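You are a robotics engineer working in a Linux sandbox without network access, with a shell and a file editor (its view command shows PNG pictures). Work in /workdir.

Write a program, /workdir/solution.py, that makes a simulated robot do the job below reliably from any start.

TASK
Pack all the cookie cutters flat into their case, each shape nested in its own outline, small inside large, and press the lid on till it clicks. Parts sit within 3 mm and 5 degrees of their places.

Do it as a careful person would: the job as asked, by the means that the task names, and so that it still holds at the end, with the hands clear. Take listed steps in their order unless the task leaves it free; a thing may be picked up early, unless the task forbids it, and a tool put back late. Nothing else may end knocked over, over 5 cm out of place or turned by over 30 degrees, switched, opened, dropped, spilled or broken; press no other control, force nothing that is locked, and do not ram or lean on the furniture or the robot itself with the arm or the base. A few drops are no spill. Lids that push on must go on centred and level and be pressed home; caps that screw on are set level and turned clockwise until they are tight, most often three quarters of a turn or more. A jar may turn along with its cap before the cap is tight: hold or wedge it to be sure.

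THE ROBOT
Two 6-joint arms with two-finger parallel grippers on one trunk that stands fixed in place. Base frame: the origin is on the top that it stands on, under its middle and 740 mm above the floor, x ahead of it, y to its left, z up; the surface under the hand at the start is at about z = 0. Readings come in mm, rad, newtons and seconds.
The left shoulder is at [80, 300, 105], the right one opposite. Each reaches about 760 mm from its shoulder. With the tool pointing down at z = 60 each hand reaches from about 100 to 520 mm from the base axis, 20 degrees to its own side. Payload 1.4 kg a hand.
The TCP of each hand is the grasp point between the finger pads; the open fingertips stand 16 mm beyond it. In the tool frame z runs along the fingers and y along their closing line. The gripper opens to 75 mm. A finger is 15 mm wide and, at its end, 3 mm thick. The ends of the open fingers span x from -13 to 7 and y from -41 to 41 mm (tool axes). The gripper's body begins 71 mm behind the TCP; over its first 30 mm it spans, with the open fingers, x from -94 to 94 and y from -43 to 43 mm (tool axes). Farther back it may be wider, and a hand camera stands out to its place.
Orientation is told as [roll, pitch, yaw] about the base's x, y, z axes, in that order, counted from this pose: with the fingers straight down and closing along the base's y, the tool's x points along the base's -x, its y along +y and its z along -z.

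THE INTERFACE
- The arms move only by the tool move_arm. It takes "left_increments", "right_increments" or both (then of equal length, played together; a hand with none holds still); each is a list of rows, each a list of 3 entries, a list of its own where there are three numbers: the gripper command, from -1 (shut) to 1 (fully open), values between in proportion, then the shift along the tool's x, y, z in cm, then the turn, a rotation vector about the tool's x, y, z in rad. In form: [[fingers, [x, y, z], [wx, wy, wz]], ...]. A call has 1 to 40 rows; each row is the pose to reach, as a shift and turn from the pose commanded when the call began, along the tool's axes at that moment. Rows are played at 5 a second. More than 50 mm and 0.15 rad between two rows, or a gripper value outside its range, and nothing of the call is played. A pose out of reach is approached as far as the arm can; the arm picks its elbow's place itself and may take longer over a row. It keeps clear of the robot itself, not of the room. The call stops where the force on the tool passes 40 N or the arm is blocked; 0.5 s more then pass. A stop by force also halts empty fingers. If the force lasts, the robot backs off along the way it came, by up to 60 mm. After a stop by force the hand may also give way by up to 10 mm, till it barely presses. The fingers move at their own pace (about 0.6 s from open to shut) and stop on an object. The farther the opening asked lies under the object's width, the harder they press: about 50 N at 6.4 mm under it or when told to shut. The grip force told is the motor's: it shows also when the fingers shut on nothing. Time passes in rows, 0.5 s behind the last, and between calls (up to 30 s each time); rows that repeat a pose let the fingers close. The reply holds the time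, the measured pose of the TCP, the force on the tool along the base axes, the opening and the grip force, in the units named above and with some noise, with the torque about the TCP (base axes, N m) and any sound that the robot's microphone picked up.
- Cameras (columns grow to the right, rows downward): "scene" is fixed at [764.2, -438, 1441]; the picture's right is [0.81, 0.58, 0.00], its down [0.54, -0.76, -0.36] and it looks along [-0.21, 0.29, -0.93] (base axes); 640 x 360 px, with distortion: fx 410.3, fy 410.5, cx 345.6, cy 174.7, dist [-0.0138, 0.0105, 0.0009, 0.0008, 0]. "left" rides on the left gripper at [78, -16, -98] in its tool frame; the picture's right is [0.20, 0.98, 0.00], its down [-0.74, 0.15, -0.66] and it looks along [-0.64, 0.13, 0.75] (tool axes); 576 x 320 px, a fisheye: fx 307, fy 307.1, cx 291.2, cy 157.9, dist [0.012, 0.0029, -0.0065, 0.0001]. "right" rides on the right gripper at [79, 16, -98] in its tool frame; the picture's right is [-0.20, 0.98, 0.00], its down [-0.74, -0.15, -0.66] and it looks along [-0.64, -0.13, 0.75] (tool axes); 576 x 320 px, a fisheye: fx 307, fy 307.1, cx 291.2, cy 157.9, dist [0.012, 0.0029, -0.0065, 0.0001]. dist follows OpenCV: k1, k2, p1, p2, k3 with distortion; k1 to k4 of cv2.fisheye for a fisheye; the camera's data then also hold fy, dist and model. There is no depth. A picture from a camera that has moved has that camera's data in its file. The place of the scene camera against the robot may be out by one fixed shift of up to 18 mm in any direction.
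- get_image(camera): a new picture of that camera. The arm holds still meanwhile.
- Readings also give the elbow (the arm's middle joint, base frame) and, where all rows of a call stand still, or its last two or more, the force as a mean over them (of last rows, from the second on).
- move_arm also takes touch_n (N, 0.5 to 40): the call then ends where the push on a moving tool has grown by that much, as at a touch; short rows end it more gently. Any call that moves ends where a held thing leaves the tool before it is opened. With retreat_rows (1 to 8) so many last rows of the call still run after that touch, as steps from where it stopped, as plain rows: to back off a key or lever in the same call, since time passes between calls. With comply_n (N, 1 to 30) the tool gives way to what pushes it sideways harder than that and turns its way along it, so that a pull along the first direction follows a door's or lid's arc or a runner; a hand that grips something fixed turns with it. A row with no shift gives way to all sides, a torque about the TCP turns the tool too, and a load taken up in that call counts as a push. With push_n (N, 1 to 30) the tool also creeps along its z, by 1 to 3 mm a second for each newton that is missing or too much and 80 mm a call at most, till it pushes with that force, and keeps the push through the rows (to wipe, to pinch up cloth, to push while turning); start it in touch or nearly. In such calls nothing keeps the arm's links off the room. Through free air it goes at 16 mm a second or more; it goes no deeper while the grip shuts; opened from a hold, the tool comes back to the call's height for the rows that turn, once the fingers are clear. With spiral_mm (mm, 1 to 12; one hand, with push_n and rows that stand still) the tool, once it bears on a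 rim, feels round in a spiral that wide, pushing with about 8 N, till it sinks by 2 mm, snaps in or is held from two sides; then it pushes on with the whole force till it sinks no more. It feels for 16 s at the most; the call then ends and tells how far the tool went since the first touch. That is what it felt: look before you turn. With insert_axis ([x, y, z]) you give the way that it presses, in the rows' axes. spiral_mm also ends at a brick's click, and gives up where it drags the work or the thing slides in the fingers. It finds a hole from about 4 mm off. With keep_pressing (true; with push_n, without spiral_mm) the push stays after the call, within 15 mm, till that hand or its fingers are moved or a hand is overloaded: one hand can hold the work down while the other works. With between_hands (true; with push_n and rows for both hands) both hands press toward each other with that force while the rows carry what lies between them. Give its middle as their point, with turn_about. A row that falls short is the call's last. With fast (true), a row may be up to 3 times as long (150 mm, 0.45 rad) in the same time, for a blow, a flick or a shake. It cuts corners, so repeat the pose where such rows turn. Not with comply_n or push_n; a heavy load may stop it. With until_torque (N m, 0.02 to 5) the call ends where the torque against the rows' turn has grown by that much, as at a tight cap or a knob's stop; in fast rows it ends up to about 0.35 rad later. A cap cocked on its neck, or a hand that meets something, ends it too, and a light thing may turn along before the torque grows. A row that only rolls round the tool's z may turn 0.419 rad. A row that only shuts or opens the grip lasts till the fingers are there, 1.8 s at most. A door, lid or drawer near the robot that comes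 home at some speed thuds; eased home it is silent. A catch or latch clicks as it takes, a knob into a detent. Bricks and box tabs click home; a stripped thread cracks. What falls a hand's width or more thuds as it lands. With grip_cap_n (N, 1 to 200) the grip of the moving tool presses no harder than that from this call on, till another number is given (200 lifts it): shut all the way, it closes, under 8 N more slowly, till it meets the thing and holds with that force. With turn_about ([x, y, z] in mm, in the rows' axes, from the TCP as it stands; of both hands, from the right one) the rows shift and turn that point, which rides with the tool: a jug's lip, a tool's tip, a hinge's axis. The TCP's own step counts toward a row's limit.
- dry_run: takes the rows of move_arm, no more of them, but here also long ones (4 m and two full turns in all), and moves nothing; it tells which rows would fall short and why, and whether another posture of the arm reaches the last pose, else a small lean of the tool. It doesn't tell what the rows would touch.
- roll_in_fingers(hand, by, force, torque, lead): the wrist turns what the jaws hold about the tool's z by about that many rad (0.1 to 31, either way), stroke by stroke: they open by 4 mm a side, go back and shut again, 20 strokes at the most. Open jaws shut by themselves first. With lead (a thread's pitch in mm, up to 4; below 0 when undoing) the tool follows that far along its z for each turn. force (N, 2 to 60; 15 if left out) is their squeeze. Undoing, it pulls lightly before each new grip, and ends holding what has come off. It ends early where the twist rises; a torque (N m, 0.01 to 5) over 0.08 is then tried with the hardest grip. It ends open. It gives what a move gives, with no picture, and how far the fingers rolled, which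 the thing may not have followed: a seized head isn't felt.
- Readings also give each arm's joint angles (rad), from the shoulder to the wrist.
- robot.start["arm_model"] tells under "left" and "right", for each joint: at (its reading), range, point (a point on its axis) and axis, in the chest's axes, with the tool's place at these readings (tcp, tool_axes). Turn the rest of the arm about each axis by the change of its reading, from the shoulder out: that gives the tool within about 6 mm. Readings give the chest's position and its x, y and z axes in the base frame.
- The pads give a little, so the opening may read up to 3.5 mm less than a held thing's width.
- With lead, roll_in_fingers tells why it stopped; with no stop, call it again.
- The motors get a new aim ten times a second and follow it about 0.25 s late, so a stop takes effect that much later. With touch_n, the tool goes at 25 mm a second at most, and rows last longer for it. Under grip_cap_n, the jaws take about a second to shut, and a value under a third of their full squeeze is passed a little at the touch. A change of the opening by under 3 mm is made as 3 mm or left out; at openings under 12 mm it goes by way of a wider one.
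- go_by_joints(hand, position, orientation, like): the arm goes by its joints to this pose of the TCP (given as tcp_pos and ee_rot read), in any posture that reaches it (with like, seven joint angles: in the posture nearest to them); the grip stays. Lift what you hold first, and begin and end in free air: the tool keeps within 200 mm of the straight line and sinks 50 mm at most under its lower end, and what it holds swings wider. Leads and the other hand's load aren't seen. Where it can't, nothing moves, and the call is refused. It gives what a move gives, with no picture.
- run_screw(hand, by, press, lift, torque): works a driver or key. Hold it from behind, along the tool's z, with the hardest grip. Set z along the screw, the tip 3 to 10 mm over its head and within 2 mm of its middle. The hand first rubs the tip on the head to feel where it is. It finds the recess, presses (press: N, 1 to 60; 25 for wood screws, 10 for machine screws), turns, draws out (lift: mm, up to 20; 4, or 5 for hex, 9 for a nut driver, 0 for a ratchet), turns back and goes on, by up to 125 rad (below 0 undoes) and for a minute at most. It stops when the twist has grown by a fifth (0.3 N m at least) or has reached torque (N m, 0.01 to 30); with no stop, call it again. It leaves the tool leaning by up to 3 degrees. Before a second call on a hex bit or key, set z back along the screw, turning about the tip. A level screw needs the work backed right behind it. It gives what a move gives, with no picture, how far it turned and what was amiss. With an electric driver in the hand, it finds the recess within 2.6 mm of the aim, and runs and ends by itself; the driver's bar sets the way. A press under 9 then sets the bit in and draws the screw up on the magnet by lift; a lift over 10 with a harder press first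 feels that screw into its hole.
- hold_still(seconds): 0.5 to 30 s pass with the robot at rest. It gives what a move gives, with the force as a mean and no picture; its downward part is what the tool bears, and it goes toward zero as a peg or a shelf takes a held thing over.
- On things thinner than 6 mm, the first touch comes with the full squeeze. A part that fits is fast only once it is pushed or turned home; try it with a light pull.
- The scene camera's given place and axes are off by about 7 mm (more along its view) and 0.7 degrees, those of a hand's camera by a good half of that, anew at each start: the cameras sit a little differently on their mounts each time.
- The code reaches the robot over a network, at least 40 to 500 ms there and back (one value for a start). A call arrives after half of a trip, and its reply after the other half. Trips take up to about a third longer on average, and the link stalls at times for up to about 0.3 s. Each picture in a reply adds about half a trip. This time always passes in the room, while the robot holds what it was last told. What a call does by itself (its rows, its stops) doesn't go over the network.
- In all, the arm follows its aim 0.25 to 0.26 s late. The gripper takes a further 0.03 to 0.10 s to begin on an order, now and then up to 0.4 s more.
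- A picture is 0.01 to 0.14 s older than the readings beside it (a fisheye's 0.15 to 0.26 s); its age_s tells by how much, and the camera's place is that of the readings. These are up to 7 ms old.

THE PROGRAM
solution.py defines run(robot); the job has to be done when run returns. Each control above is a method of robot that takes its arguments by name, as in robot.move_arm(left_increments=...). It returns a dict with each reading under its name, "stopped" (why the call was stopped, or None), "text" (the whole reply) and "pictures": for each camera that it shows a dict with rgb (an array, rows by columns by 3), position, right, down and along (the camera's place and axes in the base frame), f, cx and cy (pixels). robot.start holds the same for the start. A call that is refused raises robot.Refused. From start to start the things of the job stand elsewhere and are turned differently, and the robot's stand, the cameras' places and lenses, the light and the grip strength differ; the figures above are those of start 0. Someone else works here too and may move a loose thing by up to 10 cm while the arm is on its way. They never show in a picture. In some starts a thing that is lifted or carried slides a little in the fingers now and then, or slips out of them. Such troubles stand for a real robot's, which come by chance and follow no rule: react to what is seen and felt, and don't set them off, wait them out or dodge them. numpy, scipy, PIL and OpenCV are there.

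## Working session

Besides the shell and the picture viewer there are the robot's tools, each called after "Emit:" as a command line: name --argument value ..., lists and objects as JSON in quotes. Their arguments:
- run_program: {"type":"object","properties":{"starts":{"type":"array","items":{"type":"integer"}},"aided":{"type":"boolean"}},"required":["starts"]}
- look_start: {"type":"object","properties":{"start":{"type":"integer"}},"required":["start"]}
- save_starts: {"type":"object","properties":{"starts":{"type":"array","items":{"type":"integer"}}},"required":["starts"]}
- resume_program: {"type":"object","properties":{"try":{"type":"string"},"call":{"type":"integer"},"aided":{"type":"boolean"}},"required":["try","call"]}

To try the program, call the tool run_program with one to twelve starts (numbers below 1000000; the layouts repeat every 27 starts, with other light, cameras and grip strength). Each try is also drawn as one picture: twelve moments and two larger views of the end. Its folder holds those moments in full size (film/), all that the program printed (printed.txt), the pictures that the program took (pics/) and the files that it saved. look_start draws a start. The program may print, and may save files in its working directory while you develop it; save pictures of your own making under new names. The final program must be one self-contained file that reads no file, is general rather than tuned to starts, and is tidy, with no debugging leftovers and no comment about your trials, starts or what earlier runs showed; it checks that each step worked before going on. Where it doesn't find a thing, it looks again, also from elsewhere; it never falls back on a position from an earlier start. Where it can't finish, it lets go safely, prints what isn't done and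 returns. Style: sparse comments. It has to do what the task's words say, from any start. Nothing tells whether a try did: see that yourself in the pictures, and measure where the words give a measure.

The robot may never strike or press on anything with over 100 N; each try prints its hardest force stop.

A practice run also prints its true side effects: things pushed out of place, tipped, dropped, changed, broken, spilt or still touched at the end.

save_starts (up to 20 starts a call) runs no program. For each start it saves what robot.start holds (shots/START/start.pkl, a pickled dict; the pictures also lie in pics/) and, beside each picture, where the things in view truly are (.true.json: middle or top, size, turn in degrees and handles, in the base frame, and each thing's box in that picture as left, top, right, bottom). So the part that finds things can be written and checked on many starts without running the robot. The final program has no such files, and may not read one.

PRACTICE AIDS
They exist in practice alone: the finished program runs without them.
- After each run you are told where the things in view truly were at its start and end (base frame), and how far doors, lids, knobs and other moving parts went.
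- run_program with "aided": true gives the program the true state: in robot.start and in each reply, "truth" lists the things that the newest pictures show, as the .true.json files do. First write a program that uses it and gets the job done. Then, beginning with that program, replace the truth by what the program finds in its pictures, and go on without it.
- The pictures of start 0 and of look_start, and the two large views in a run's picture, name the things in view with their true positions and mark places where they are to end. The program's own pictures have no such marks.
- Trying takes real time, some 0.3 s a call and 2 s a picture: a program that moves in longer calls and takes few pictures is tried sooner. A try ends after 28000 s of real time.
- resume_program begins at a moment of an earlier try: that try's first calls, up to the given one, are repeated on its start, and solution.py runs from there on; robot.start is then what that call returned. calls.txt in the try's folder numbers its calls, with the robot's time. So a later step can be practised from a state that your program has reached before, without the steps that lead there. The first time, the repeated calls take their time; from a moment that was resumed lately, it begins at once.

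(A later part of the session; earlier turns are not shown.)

View /tmp/sc0.png

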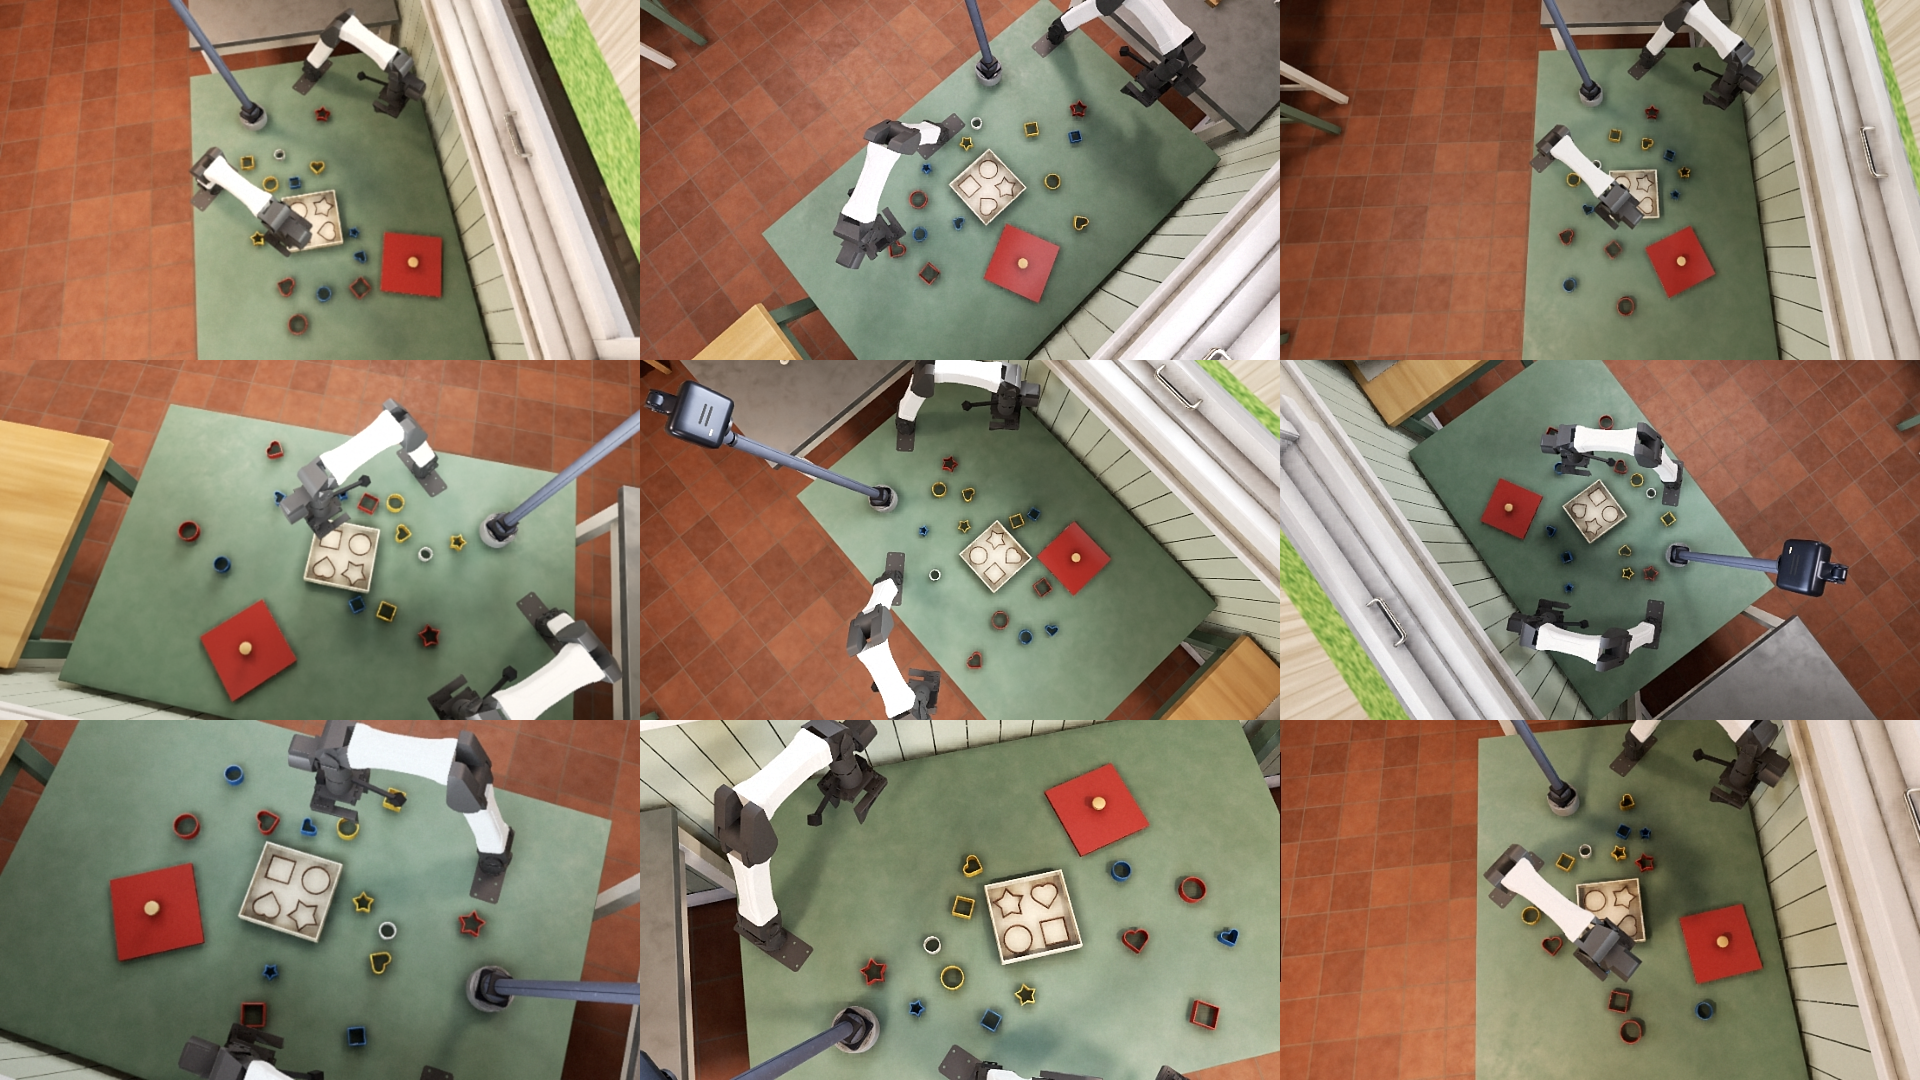

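View /tmp/sc1.png

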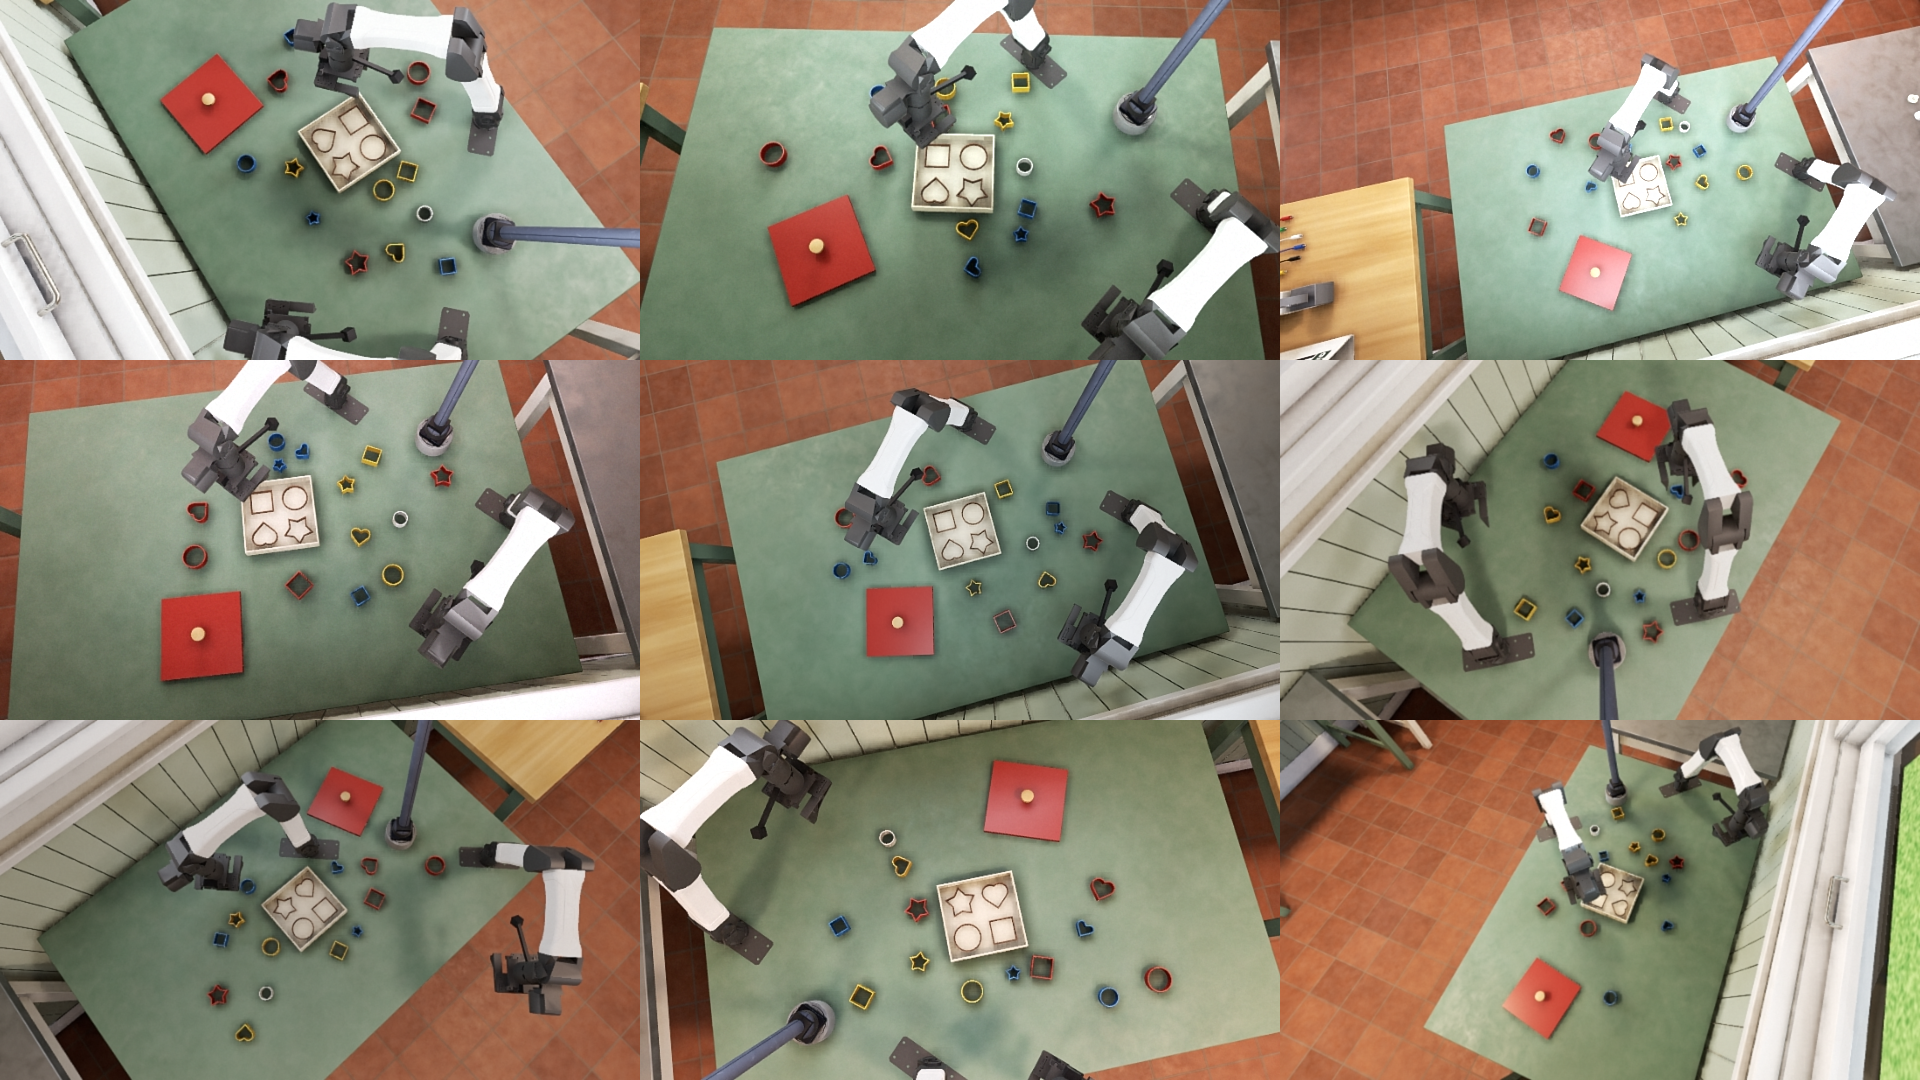

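View /tmp/sc2.png

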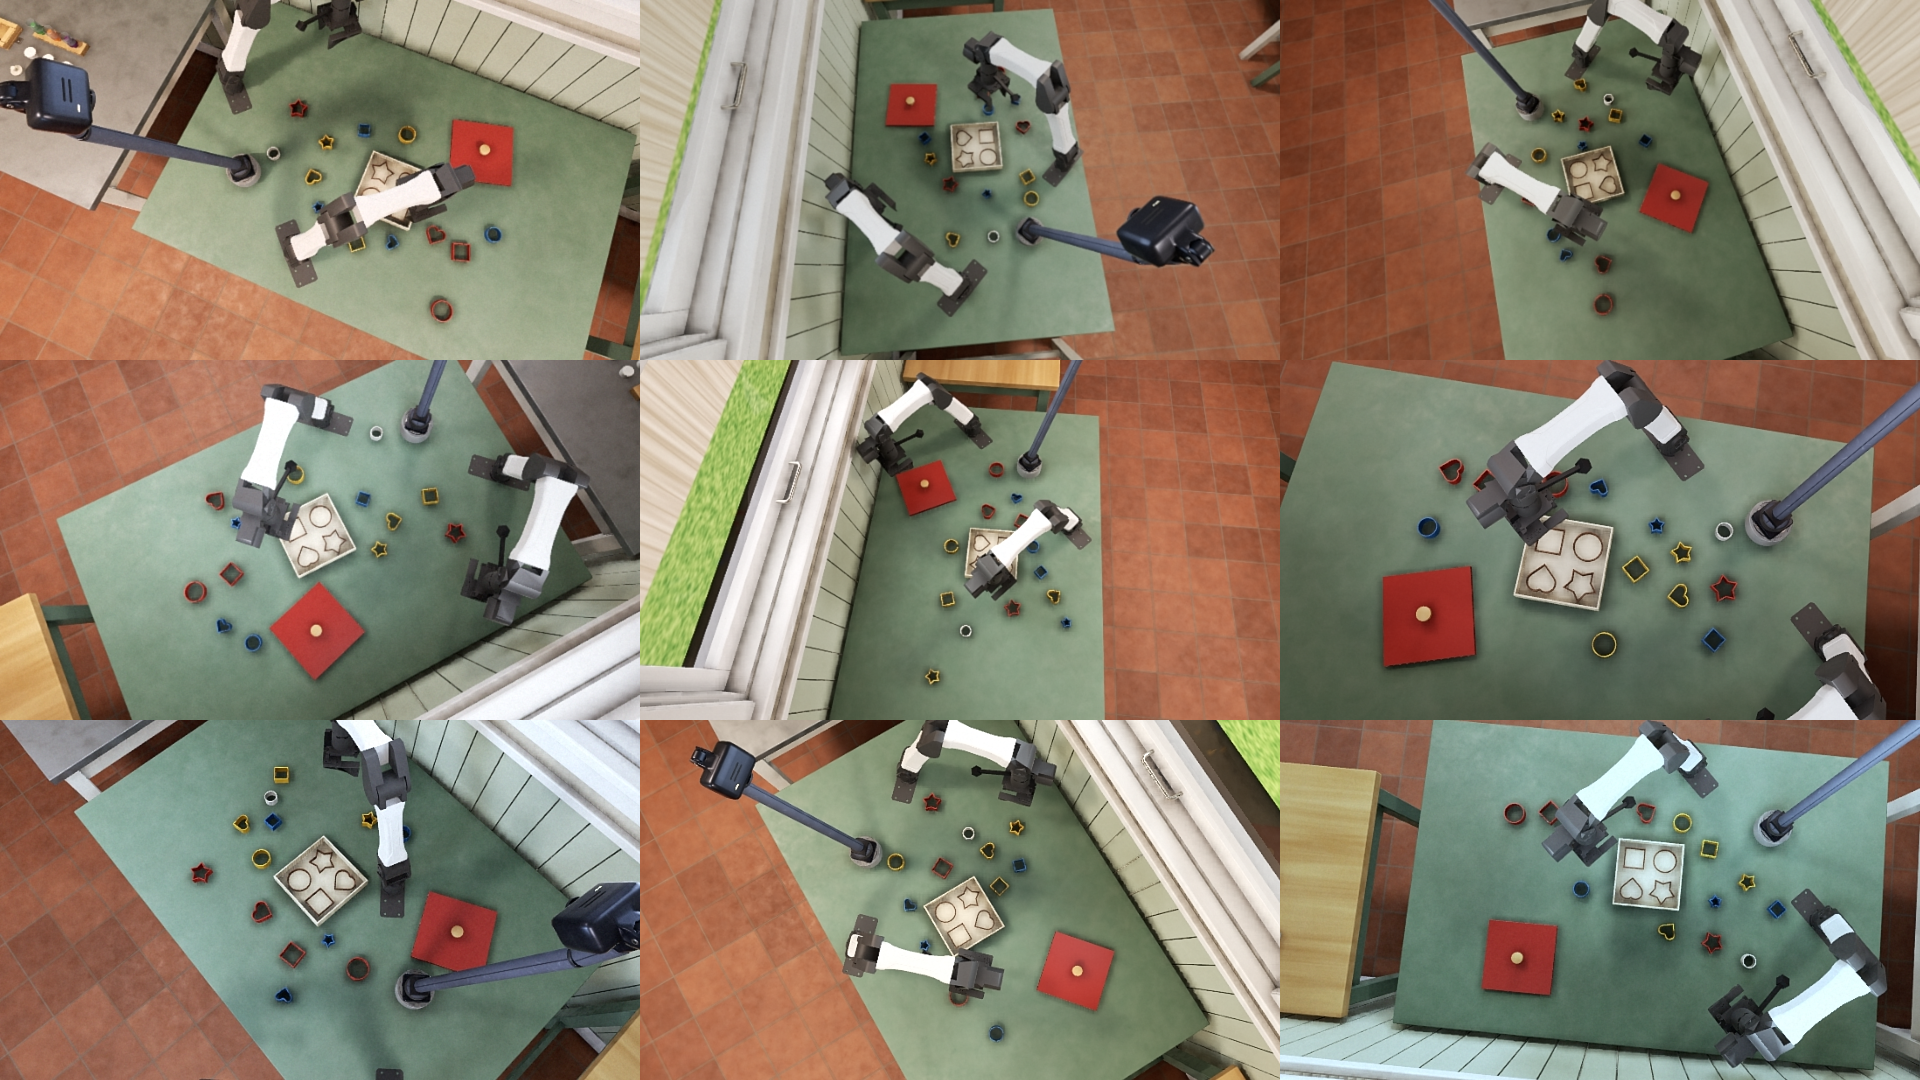

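Emit:
look_start --start 7

```text
time_s: 0.0
left_tcp_pos: [397.7, 293.9, 114.0]
left_ee_rot: [-0.014, 0.009, 0.002]
left_force: [-0.8, 0.5, 0.1]
left_wrist_torque: [-0.03, -0.03, 0.01]
left_finger_gap: 75.0
left_grasp_force: 0.0
left_joint angles: [0.01, 0.438, 0.0, 1.333, 1.379, 1.557, 0.012]
left_elbow: [191.8, 299.0, 344.0]
right_tcp_pos: [186.5, -630.1, 117.4]
right_ee_rot: [-0.007, 0.009, -0.019]
right_force: [0.3, -0.2, -0.3]
right_wrist_torque: [-0.06, -0.03, -0.01]
right_finger_gap: 75.0
right_grasp_force: 0.0
right_joint angles: [-1.091, 0.387, 0.0, 1.393, 1.36, 1.581, -1.072]
right_elbow: [115.0, -406.0, 348.9]
chest position: [0.0, -0.1, 104.9]
chest axes: [[1.0, 0.0, 0.0], [0.0, 1.0, 0.0], [0.0, 0.0, 1.0]]
pictures: runs/003_start7/pics/000_scene.png, runs/003_start7/pics/000_right.png, runs/003_start7/pics/000_left.png
```

```bash
cd /workdir; python3 -c "import matplotlib; print(matplotlib.__version__)"; cat > /tmp/p.py <<'E'
import json,pickle,cv2,numpy as np
tiles=[]
for s in range(27):
    t={}
    for c in ('scene','left','right'):
        for x in json.load(open(f'shots/{s}/pics/000_{c}.true.json'))['things']: t[x['name']]=x
    im=np.full((360,320,3),255,np.uint8)
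    P=lambda p:(int(130-p[1]*0.24),int(260-p[0]*0.24))
    for y in (300,-300):
        cv2.circle(im,P((60,y)),8,(0,0,0),-1)
        cv2.circle(im,P((60,y)),int(500*.24),(200,200,200),1)
        cv2.circle(im,P((60,y)),int(150*.24),(200,200,200),1)
    cv2.circle(im,P((0,0)),8,(100,0,0),-1)
    rs=[]
    for n,x in t.items():
        col={'lar':(0,0,255),'med':(0,200,200),'sma':(255,0,0),'tin':(120,120,120),'cut':(0,0,180),'coo':(0,100,0)}[n[:3]]
        a=np.radians(x['yaw']);c=np.array(x['centre'][:2]);R=np.array([[np.cos(a),-np.sin(a)],[np.sin(a),np.cos(a)]])
        pts=[P(c+R@(np.array(q)*x['size'][:2])/2) for q in ((1,1),(1,-1),(-1,-1),(-1,1))]
        cv2.polylines(im,[np.array(pts)],True,col,1)
        if 'case' not in n: rs.append((int(np.hypot(c[0]-60,c[1]+300)),int(np.hypot(c[0]-60,c[1]-300))))
    lid=t['cutter case lid']['centre']
    print(s,len(t),'right r',min(r[0] for r in rs),max(r[0] for r in rs),'lid',int(np.hypot(lid[0]-60,lid[1]+300)),int(np.hypot(lid[0]-60,lid[1]-300)), sorted(r for r in rs if r[0]>500))
    cv2.putText(im,str(s),(5,20),0,0.6,(0,0,0),2)
    tiles.append(im)
tiles+= [tiles[0]*0]*1
cv2.imwrite('/tmp/lay.png',np.vstack([np.hstack(tiles[7*r:7*r+7]) for r in range(4)]))
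E
python3 /tmp/p.py
```

```text
0 15 right r 146 648 lid 766 854 [(547, 687), (566, 876), (584, 969), (597, 770), (648, 873)]
1 15 right r 104 584 lid 537 869 [(520, 314), (584, 720)]
2 15 right r 159 676 lid 683 884 [(536, 1010), (546, 632), (561, 549), (676, 1041)]
3 15 right r 154 760 lid 768 857 [(525, 346), (696, 966), (760, 1097)]
4 14 right r 157 618 lid 685 834 [(513, 579), (536, 933), (559, 823), (584, 614), (618, 967)]
5 14 right r 105 622 lid 693 767 [(547, 455), (549, 574), (553, 905), (622, 380)]
6 15 right r 168 756 lid 816 771 [(525, 224), (558, 768), (594, 463), (670, 437), (681, 924), (756, 873)]
7 14 right r 133 677 lid 727 868 [(502, 515), (524, 1026), (598, 863), (668, 1091), (677, 1025)]
8 15 right r 134 696 lid 665 717 [(581, 920), (696, 885)]
9 15 right r 167 643 lid 735 885 [(506, 309), (526, 469), (527, 600), (567, 821), (573, 916), (643, 694)]
10 15 right r 89 717 lid 731 930 [(508, 584), (588, 588), (717, 1081)]
11 15 right r 126 715 lid 732 861 [(606, 1026), (715, 1017)]
12 15 right r 198 600 lid 751 867 [(503, 841), (546, 366), (559, 598), (582, 465), (600, 849)]
13 15 right r 207 633 lid 650 779 [(523, 818), (526, 537), (543, 155), (555, 334), (598, 905), (633, 510)]
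14 15 right r 173 658 lid 628 822 [(508, 532), (516, 135), (535, 418), (658, 597)]
15 15 right r 117 603 lid 211 521 [(539, 964), (603, 944)]
16 15 right r 213 611 lid 722 819 [(506, 876), (508, 455), (586, 450), (597, 1062), (611, 933)]
17 15 right r 160 743 lid 699 1087 [(517, 486), (534, 406), (630, 683), (743, 990)]
18 15 right r 154 609 lid 676 856 [(503, 917), (517, 608), (609, 974)]
19 15 right r 157 564 lid 675 760 [(512, 170), (526, 496), (564, 588)]
20 15 right r 150 592 lid 659 698 [(505, 302), (506, 839), (523, 225), (572, 456), (592, 966)]
21 15 right r 186 732 lid 670 754 [(564, 253), (573, 896), (672, 1013), (720, 978), (732, 923)]
22 15 right r 228 1025 lid 341 603 [(550, 468), (596, 169), (700, 223), (755, 550), (799, 286), (801, 400), (865, 568), (902, 375), (1025, 756)]
23 15 right r 209 611 lid 696 903 [(512, 505), (538, 970), (611, 956)]
24 15 right r 163 561 lid 224 491 [(501, 1015), (561, 826)]
25 15 right r 203 644 lid 705 864 [(511, 295), (519, 380), (523, 909), (532, 134), (583, 493), (644, 411)]
26 15 right r 177 601 lid 758 890 [(527, 328), (542, 957), (601, 249)]Traceback (most recent call last):
  File "<string>", line 1, in <module>
    import matplotlib; print(matplotlib.__version__)
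    ^^^^^^^^^^^^^^^^^
ModuleNotFoundError: No module named 'matplotlib'
```

View /tmp/lay.png

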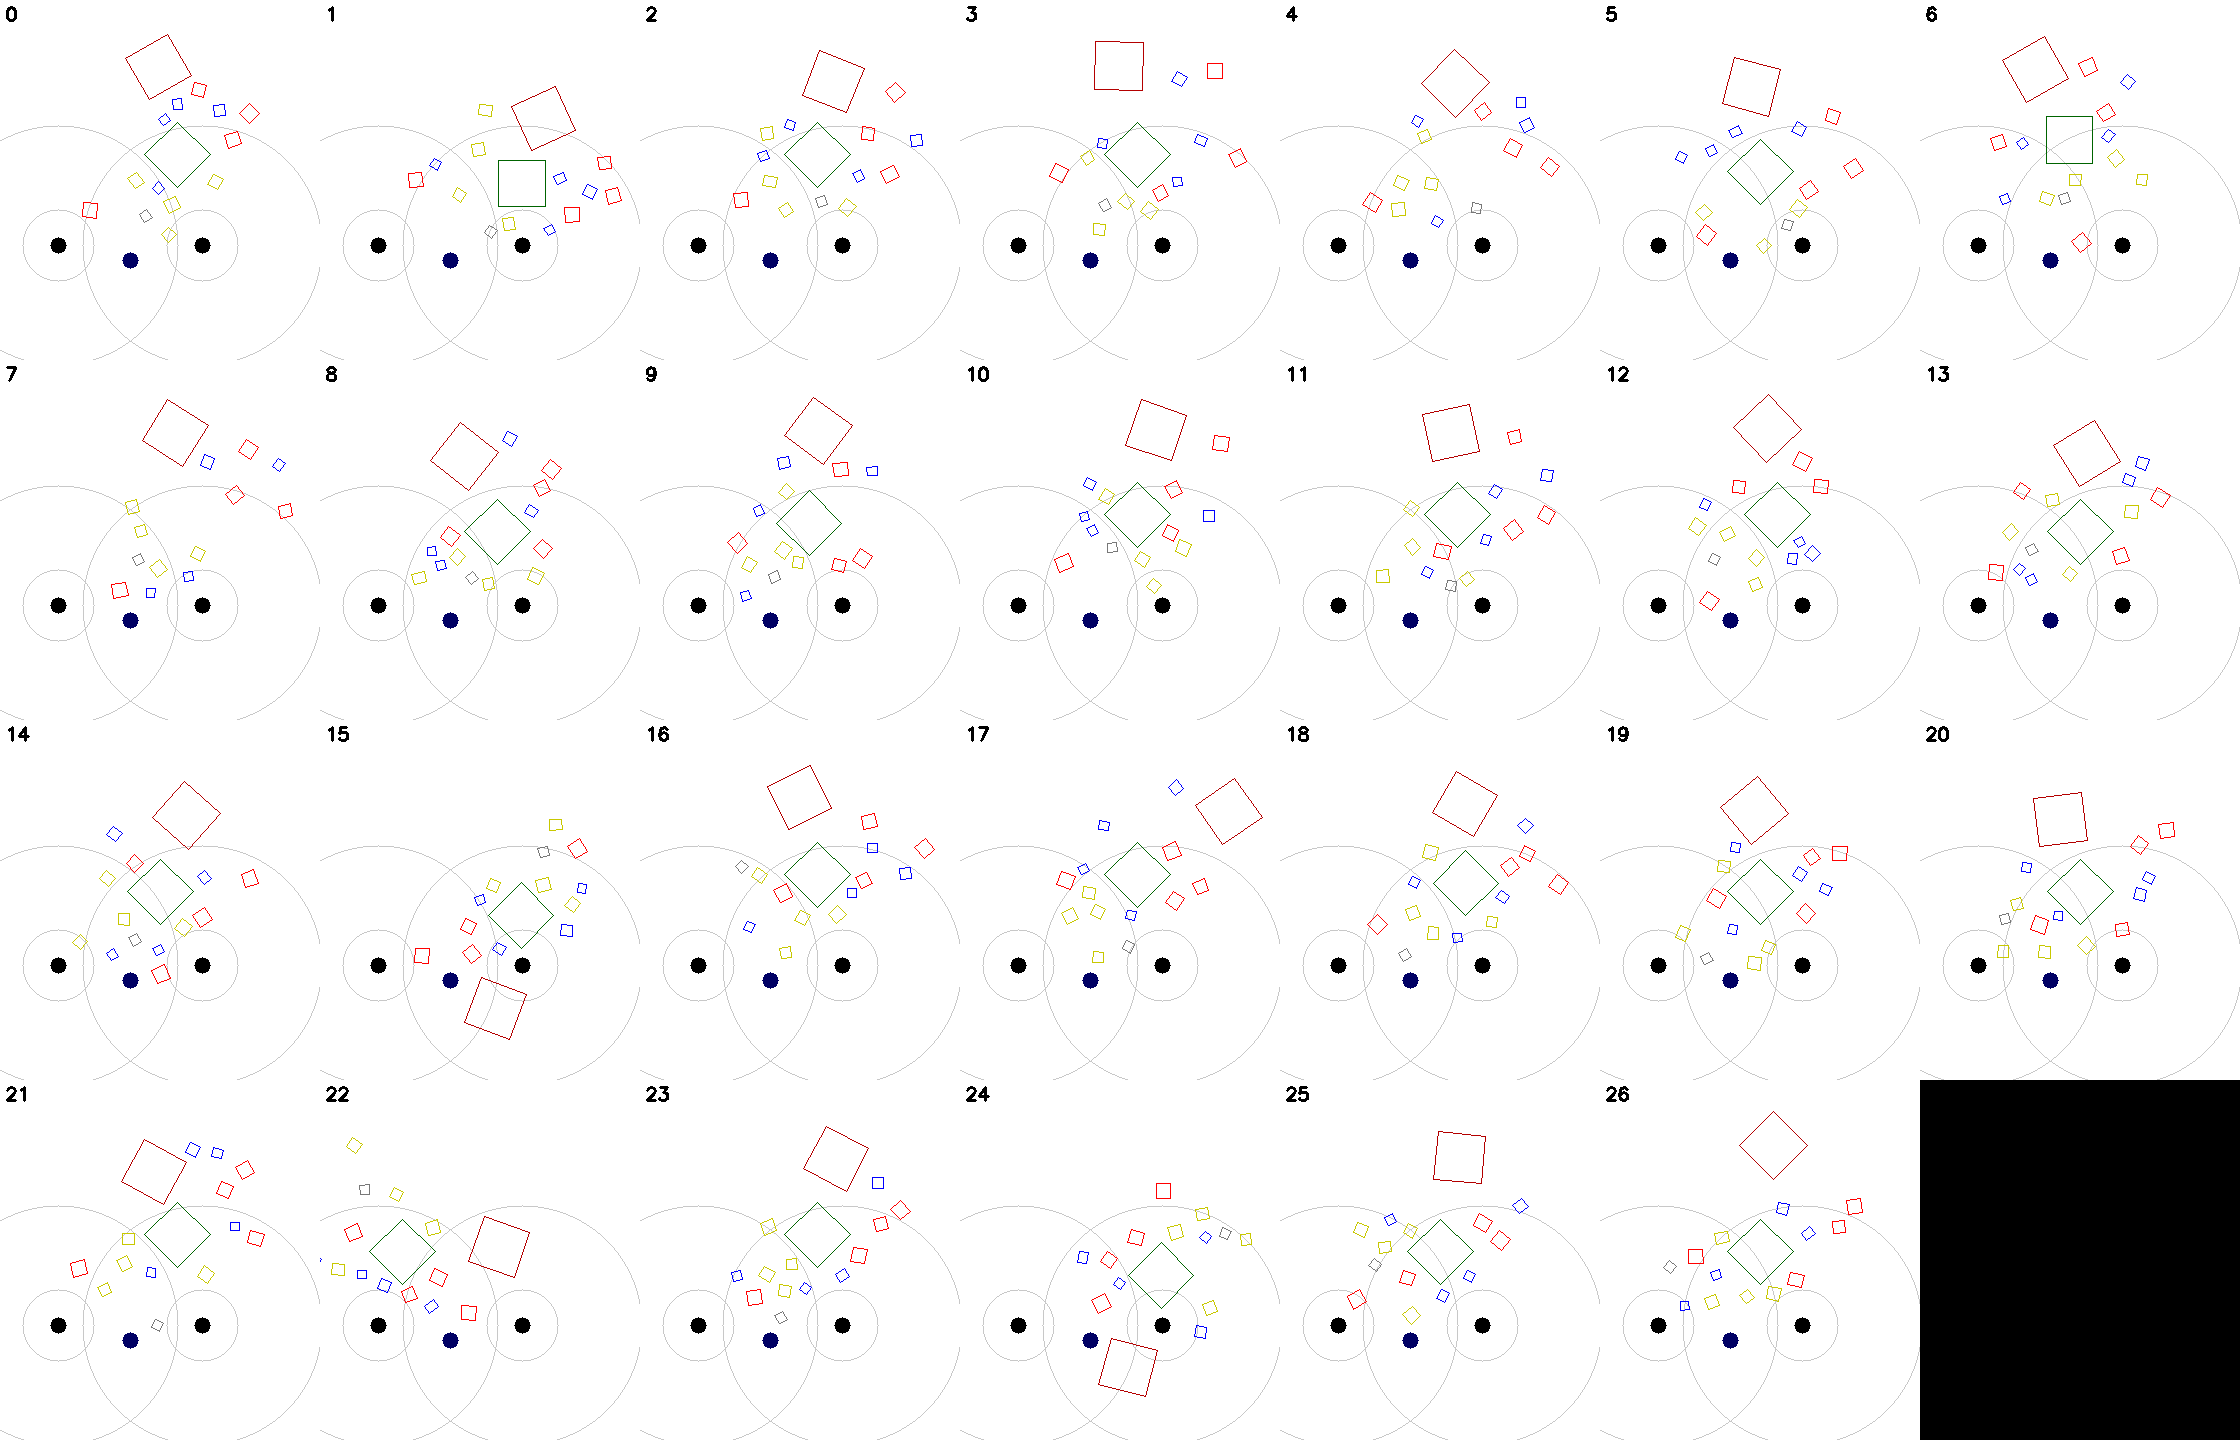

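View /workdir/runs/003_start7/pics/000_scene.png

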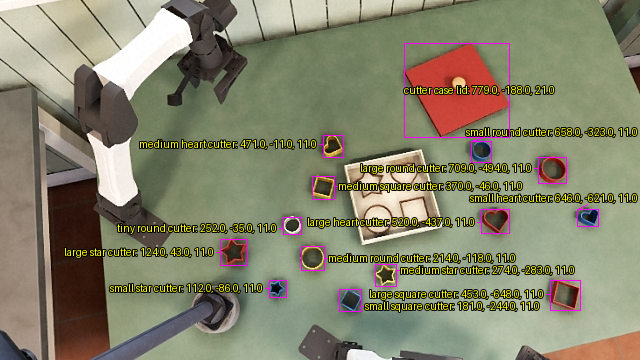

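```bash
cd /workdir; cat > solution.py <<'E'
import numpy as np, os, sys, pickle, time
from scipy.spatial.transform import Rotation as Rot
R0=np.diag([-1.,1,-1])
def pose(r,h):
    return np.array(r[h+'_tcp_pos'],float), Rot.from_euler('xyz',r[h+'_ee_rot']).as_matrix()@R0
def run(robot):
    print(os.getcwd(), os.listdir('.'), os.path.exists('/workdir/shots'), sys.version)
    print([m for m in dir(robot) if not m.startswith('_')])
    print(robot.start.keys())
    r=robot.go_by_joints(hand='right',position=[400,-230,150],orientation=[0,0,0.2])
    print(r.keys()); print(r['text'])
    r=robot.get_image(camera='right'); print(r.keys()); print(r.get('text'))
    r=robot.move_arm(right_increments=[[1,[0,0,2],[0,0,0]],[1,[0,0,4],[0,0,0]]])
    print(r.keys()); print(r['text']); print(r['pictures'].keys())
    r=robot.hold_still(seconds=1); print(r['text'])
    r=robot.dry_run(right_increments=[[1,[-30,0,0],[0,0,0]]]); print(r)
    r=robot.dry_run(right_increments=[[1,[30,0,0],[0,0,0]]]); print(r)
    r=robot.move_arm(right_increments=[[1,[-3,2,1],[0,0,0]],[1,[-6,4,2],[0,0,0]]])
    print(r['text'])
    r=robot.get_image(camera='right')
    r=robot.move_arm(right_increments=[[0,[0,0,0],[0,0,0]]])
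    print(r['text'])
    r=robot.get_image(camera='right')
    r=robot.move_arm(right_increments=[[-1,[0,0,0],[0,0,0]]])
    print(r['text'])
    r=robot.get_image(camera='right')
    print(r.get('truth'))
E
```

```text
(no output)
```

Emit:
run_program --starts '[0]' --aided true

```text
start 0: the program ran to its end; ended at 8 s after 12 calls; force stops 0; side effects: none; picture: runs/004_start0/film.png
truly, at the start (base frame, mm): large star cutter middle [208.0, 167.0, 11.0], turned 174.0 degrees; medium star cutter middle [325.0, -356.0, 11.0], turned -27.0 degrees; small star cutter middle [585.0, -144.0, 11.0], turned -52.0 degrees; large heart cutter middle [501.0, -429.0, 11.0], turned -73.0 degrees; medium heart cutter middle [331.0, -25.0, 11.0], turned 37.0 degrees; small heart cutter middle [649.0, -197.0, 11.0], turned -175.0 degrees; large round cutter middle [610.0, -498.0, 11.0], turned -43.0 degrees; medium round cutter middle [231.0, -176.0, 11.0], turned -63.0 degrees; small round cutter middle [622.0, -373.0, 11.0], turned -83.0 degrees; tiny round cutter middle [184.0, -65.0, 11.0], turned -57.0 degrees; large square cutter middle [708.0, -286.0, 11.0], turned -104.0 degrees; medium square cutter middle [106.0, -161.0, 11.0], turned -46.0 degrees; small square cutter middle [299.0, -119.0, 11.0], turned 46.0 degrees; cutter case lid middle [805.0, -118.0, 21.0], turned 120.0 degrees; cookie cutter case middle [438.0, -198.0, 18.0], turned -45.0 degrees
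truly, at the end (base frame, mm): large star cutter middle [208.0, 167.0, 11.0], turned 174.0 degrees; medium star cutter middle [325.0, -356.0, 11.0], turned -27.0 degrees; small star cutter middle [585.0, -144.0, 11.0], turned -52.0 degrees; large heart cutter middle [501.0, -429.0, 11.0], turned -73.0 degrees; medium heart cutter middle [331.0, -25.0, 11.0], turned 37.0 degrees; small heart cutter middle [649.0, -197.0, 11.0], turned -175.0 degrees; large round cutter middle [610.0, -498.0, 11.0], turned -43.0 degrees; medium round cutter middle [231.0, -176.0, 11.0], turned -63.0 degrees; small round cutter middle [622.0, -373.0, 11.0], turned -83.0 degrees; tiny round cutter middle [184.0, -65.0, 11.0], turned -57.0 degrees; large square cutter middle [708.0, -286.0, 11.0], turned -104.0 degrees; small square cutter middle [299.0, -119.0, 11.0], turned 46.0 degrees; cutter case lid middle [805.0, -118.0, 21.0], turned 120.0 degrees; cookie cutter case middle [438.0, -198.0, 18.0], turned -45.0 degrees
ht_grasp_force: 38.5
right_joint angles: [0.288, 0.728, 0.0, 0.962, 1.44, 1.562, 0.077]
right_elbow: [248.1, -245.0, 302.0]
right joints allow a turn about the tool's z of: [1.92, -2.094]
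chest position: [-0.1, 0.0, 105.0]
chest axes: [[1.0, 0.0, 0.0], [0.0, 1.0, 0.0], [0.0, 0.0, 1.0]]
[{'name': 'large star cutter', 'centre': [208.0, 167.0, 11.0], 'size': [61.0, 58.0, 22.0], 'yaw': 174.0, 'tilt': 0, 'foot_top_z': [0.0, 22.0]}, {'name': 'medium star cutter', 'centre': [325.0, -356.0, 11.0], 'size': [49.0, 47.0, 22.0], 'yaw': -27.0, 'tilt': 0, 'foot_top_z': [0.0, 22.0]}, {'name': 'small star cutter', 'centre': [585.0, -144.0, 11.0], 'size': [37.0, 35.0, 22.0], 'yaw': -52.0, 'tilt': 0, 'foot_top_z': [0.0, 22.0]}, {'name': 'large heart cutter', 'centre': [501.0, -429.0, 11.0], 'size': [59.0, 54.0, 22.0], 'yaw': -73.0, 'tilt': 0, 'foot_top_z': [0.0, 22.0]}, {'name': 'medium heart cutter', 'centre': [331.0, -25.0, 11.0], 'size': [52.0, 45.0, 22.0], 'yaw': 37.0, 'tilt': 0, 'foot_top_z': [0.0, 22.0]}, {'name': 'small heart cutter', 'centre': [649.0, -197.0, 11.0], 'size': [44.0, 37.0, 22.0], 'yaw': -175.0, 'tilt': 0, 'foot_top_z': [0.0, 22.0]}, {'name': 'large round cutter', 'centre': [610.0, -498.0, 11.0], 'size': [60.0, 60.0, 22.0], 'yaw': -43.0, 'tilt': 0, 'foot_top_z': [0.0, 22.0]}, {'name': 'medium round cutter', 'centre': [231.0, -176.0, 11.0], 'size': [53.0, 53.0, 22.0], 'yaw': -63.0, 'tilt': 0, 'foot_top_z': [0.0, 22.0]}, {'name': 'small round cutter', 'centre': [622.0, -373.0, 11.0], 'size': [46.0, 46.0, 22.0], 'yaw': -83.0, 'tilt': 0, 'foot_top_z': [0.0, 22.0]}, {'name': 'tiny round cutter', 'centre': [184.0, -65.0, 11.0], 'size': [39.0, 39.0, 22.0], 'yaw': -57.0, 'tilt': 0, 'foot_top_z': [0.0, 22.0]}, {'name': 'large square cutter', 'centre': [708.0, -286.0, 11.0], 'size': [51.0, 51.0, 22.0], 'yaw': -104.0, 'tilt': 0, 'foot_top_z': [0.0, 22.0]}, {'name': 'medium square cutter', 'centre': [106.0, -161.0, 11.0], 'size': [44.0, 44.0, 22.0], 'yaw': -46.0,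 'tilt': 0, 'foot_top_z': [0.0, 22.0]}, {'name': 'small square cutter', 'centre': [299.0, -119.0, 11.0], 'size': [37.0, 37.0, 22.0], 'yaw': 46.0, 'tilt': 0, 'foot_top_z': [0.0, 22.0]}, {'name': 'cutter case lid', 'centre': [805.0, -118.0, 21.0], 'size': [200.0, 200.0, 42.0], 'yaw': 120.0, 'tilt': 0, 'foot_top_z': [0.0, 42.0], 'handles': [[805.0, -118.0, 35.0]]}, {'name': 'cookie cutter case', 'centre': [438.0, -198.0, 18.0], 'size': [192.0, 192.0, 35.0], 'yaw': -45.0, 'tilt': 0, 'foot_top_z': [0.0, 35.0]}]
```

```bash
cd /workdir; ls -R runs/004_start0; cut -c1-420 runs/004_start0/printed.txt | grep -v '^left\|^chest'; cat runs/004_start0/calls.txt
```

```text
runs/004_start0:
calls.txt
film
film.png
pics
printed.txt
solution.py

runs/004_start0/film:
00_0s.png
01_0s.png
02_0s.png
03_5s.png
04_5s.png
05_5s.png
06_5s.png
07_5s.png
08_5s.png
09_8s.png
10_8s.png
11_8s.png

runs/004_start0/pics:
000_left.json
000_left.png
000_right.json
000_right.png
000_scene.json
000_scene.png
002_right.json
002_right.png
009_right.json
009_right.png
011_right.json
011_right.png
013_right.json
013_right.png
/workdir/runs/004_start0 ['.link', 'solution.py', 'printed.txt', 'pics'] True 3.13.15 (main, Aug  5 2026, 12:25:43) [GCC 15.3.0]
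['Refused', 'start']
dict_keys(['stopped', 'text', 'time_s', 'left_tcp_pos', 'left_ee_rot', 'left_force', 'left_wrist_torque', 'left_finger_gap', 'left_grasp_force', 'left_joint angles', 'left_elbow', 'right_tcp_pos', 'right_ee_rot', 'right_force', 'right_wrist_torque', 'right_finger_gap', 'right_grasp_force', 'right_joint angles', 'right_elbow', 'chest position', 'chest axes', 'truth', 'pictures', 'arm_model'])
dict_keys(['stopped', 'text', 'time_s', 'left_tcp_pos', 'left_ee_rot', 'left_force', 'left_wrist_torque', 'left_finger_gap', 'left_grasp_force', 'left_joint angles', 'left_elbow', 'right_tcp_pos', 'right_ee_rot', 'right_force', 'right_wrist_torque', 'right_finger_gap', 'right_grasp_force', 'right_joint angles', 'right_elbow', 'chest position', 'chest axes', 'truth', 'pictures'])
time_s: 0.9
right_tcp_pos: [402.0, -226.2, 152.6]
right_ee_rot: [0.01, -0.039, 0.202]
right_force: [-5.9, -0.4, -2.5]
right_wrist_torque: [0.02, -0.11, 0.01]
right_finger_gap: 75.0
right_grasp_force: 0.1
right_joint angles: [0.208, 0.464, 0.0, 1.133, 1.506, 1.562, 0.005]
right_elbow: [195.0, -270.9, 341.2]
dict_keys(['stopped', 'text', 'taken', 'truth', 'pictures'])
taken
dict_keys(['stopped', 'text', 'time_s', 'left_tcp_pos', 'left_ee_rot', 'left_force', 'left_wrist_torque', 'left_finger_gap', 'left_grasp_force', 'left_joint angles', 'left_elbow', 'right_tcp_pos', 'right_ee_rot', 'right_force', 'right_wrist_torque', 'right_finger_gap', 'right_grasp_force', 'right_joint angles', 'right_elbow', "right joints allow a turn about the tool's z of", 'chest position', 'chest axes', 'truth', 
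time_s: 2.3
right_tcp_pos: [397.2, -227.1, 113.8]
right_ee_rot: [0.009, 0.007, 0.202]
right_force: [1.7, 1.6, 1.2]
right_wrist_torque: [0.04, 0.04, 0.01]
right_finger_gap: 75.0
right_grasp_force: 0.0
right_joint angles: [0.208, 0.466, 0.0, 1.293, 1.388, 1.562, 0.005]
right_elbow: [196.1, -271.1, 340.7]
right joints allow a turn about the tool's z of: [2.094, -2.094]
dict_keys([])
time_s: 3.9
right_tcp_pos: [399.6, -226.6, 113.2]
right_ee_rot: [0.009, -0.004, 0.202]
right_force: [2.2, 1.2, 2.5]
right_mean force: [2.21, 1.15, 1.87]
right_wrist_torque: [0.05, 0.08, -0.07]
right_finger_gap: 75.0
right_grasp_force: 0.0
right_joint angles: [0.208, 0.466, 0.0, 1.295, 1.377, 1.562, 0.005]
right_elbow: [196.1, -271.1, 340.7]
{'stopped': None, 'text': 'right hand would fall short: row 1 (row 1: joint 4 at its end (1 is at the shoulder); short by 241.0 mm and 0.0 rad; no clear posture reaches the last pose from here)', 'right hand would fall short': 'row 1 (row 1: joint 4 at its end (1 is at the shoulder); short by 241.0 mm and 0.0 rad; no clear posture reaches the last pose from here)', 'truth': [{'name': 'large star cutter', 'centre': [2
{'stopped': None, 'text': "right hand would fall short: row 1 (row 1: the arm would meet the robot's body; short by 51.0 mm and 0.0 rad; no clear posture reaches the last pose from here)", 'right hand would fall short': "row 1 (row 1: the arm would meet the robot's body; short by 51.0 mm and 0.0 rad; no clear posture reaches the last pose from here)", 'truth': [{'name': 'large star cutter', 'centre': [208.0, 167.0, 1
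time_s: 5.3
right_tcp_pos: [450.2, -180.3, 90.3]
right_ee_rot: [0.01, -0.023, 0.22]
right_force: [-6.8, -2.2, -2.3]
right_wrist_torque: [0.0, 0.01, 0.03]
right_finger_gap: 75.0
right_grasp_force: 0.1
right_joint angles: [0.288, 0.728, 0.0, 0.967, 1.424, 1.562, 0.068]
right_elbow: [248.1, -245.0, 302.0]
right joints allow a turn about the tool's z of: [1.92, -2.094]
time_s: 6.6
right_tcp_pos: [447.2, -180.0, 92.0]
right_ee_rot: [0.009, -0.012, 0.211]
right_force: [-2.6, -1.4, -0.5]
right_mean force: [-3.28, -1.16, -1.13]
right_wrist_torque: [0.03, -0.01, 0.07]
right_finger_gap: 38.0
right_grasp_force: 0.0
right_joint angles: [0.29, 0.728, 0.0, 0.962, 1.44, 1.564, 0.077]
right_elbow: [246.9, -244.0, 302.0]
right joints allow a turn about the tool's z of: [1.92, -2.094]
time_s: 7.8
right_tcp_pos: [447.3, -180.4, 92.0]
right_ee_rot: [0.009, -0.012, 0.209]
right_force: [-2.9, -1.5, -1.2]
right_mean force: [-2.43, -0.77, -0.31]
right_wrist_torque: [0.01, 0.0, 0.05]
right_finger_gap: 0.0
right_grasp_force: 38.5
right_joint angles: [0.288, 0.728, 0.0, 0.962, 1.44, 1.562, 0.077]
right_elbow: [248.1, -245.0, 302.0]
right joints allow a turn about the tool's z of: [1.92, -2.094]
[{'name': 'large star cutter', 'centre': [208.0, 167.0, 11.0], 'size': [61.0, 58.0, 22.0], 'yaw': 174.0, 'tilt': 0, 'foot_top_z': [0.0, 22.0]}, {'name': 'medium star cutter', 'centre': [325.0, -356.0, 11.0], 'size': [49.0, 47.0, 22.0], 'yaw': -27.0, 'tilt': 0, 'foot_top_z': [0.0, 22.0]}, {'name': 'small star cutter', 'centre': [585.0, -144.0, 11.0], 'size': [37.0, 35.0, 22.0], 'yaw': -52.0, 'tilt': 0, 'foot_top_z': [
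1 0.9 s go_by_joints
2 1.1 s get_image
3 2.3 s move_arm
4 3.9 s hold_still
5 4.1 s dry_run
6 4.3 s dry_run
7 5.3 s move_arm
8 5.5 s get_image
9 6.6 s move_arm
10 6.7 s get_image
11 7.8 s move_arm
12 8.0 s get_image
```

```bash
cd /workdir; mkdir -p dev; cat > dev/mont.py <<'E'
import sys,cv2,numpy as np
out=sys.argv[1]; sc=float(sys.argv[2]); nc=int(sys.argv[3])
ims=[cv2.imread(f) for f in sys.argv[4:]]
h,w=ims[0].shape[:2]
T=[]
for f,i in zip(sys.argv[4:],ims):
    i=cv2.resize(i,(int(w*sc),int(h*sc)),interpolation=cv2.INTER_CUBIC)
    cv2.putText(i,f.split('/')[-1][:14],(4,14),0,0.45,(255,255,0),1); T.append(i)
while len(T)%nc: T.append(T[0]*0)
cv2.imwrite(out,np.vstack([np.hstack(T[k:k+nc]) for k in range(0,len(T),nc)]))
E
python3 dev/mont.py /tmp/a.png 1.7 2 runs/004_start0/pics/0{02,09,11,13}_right.png
```

```text
(no output)
```

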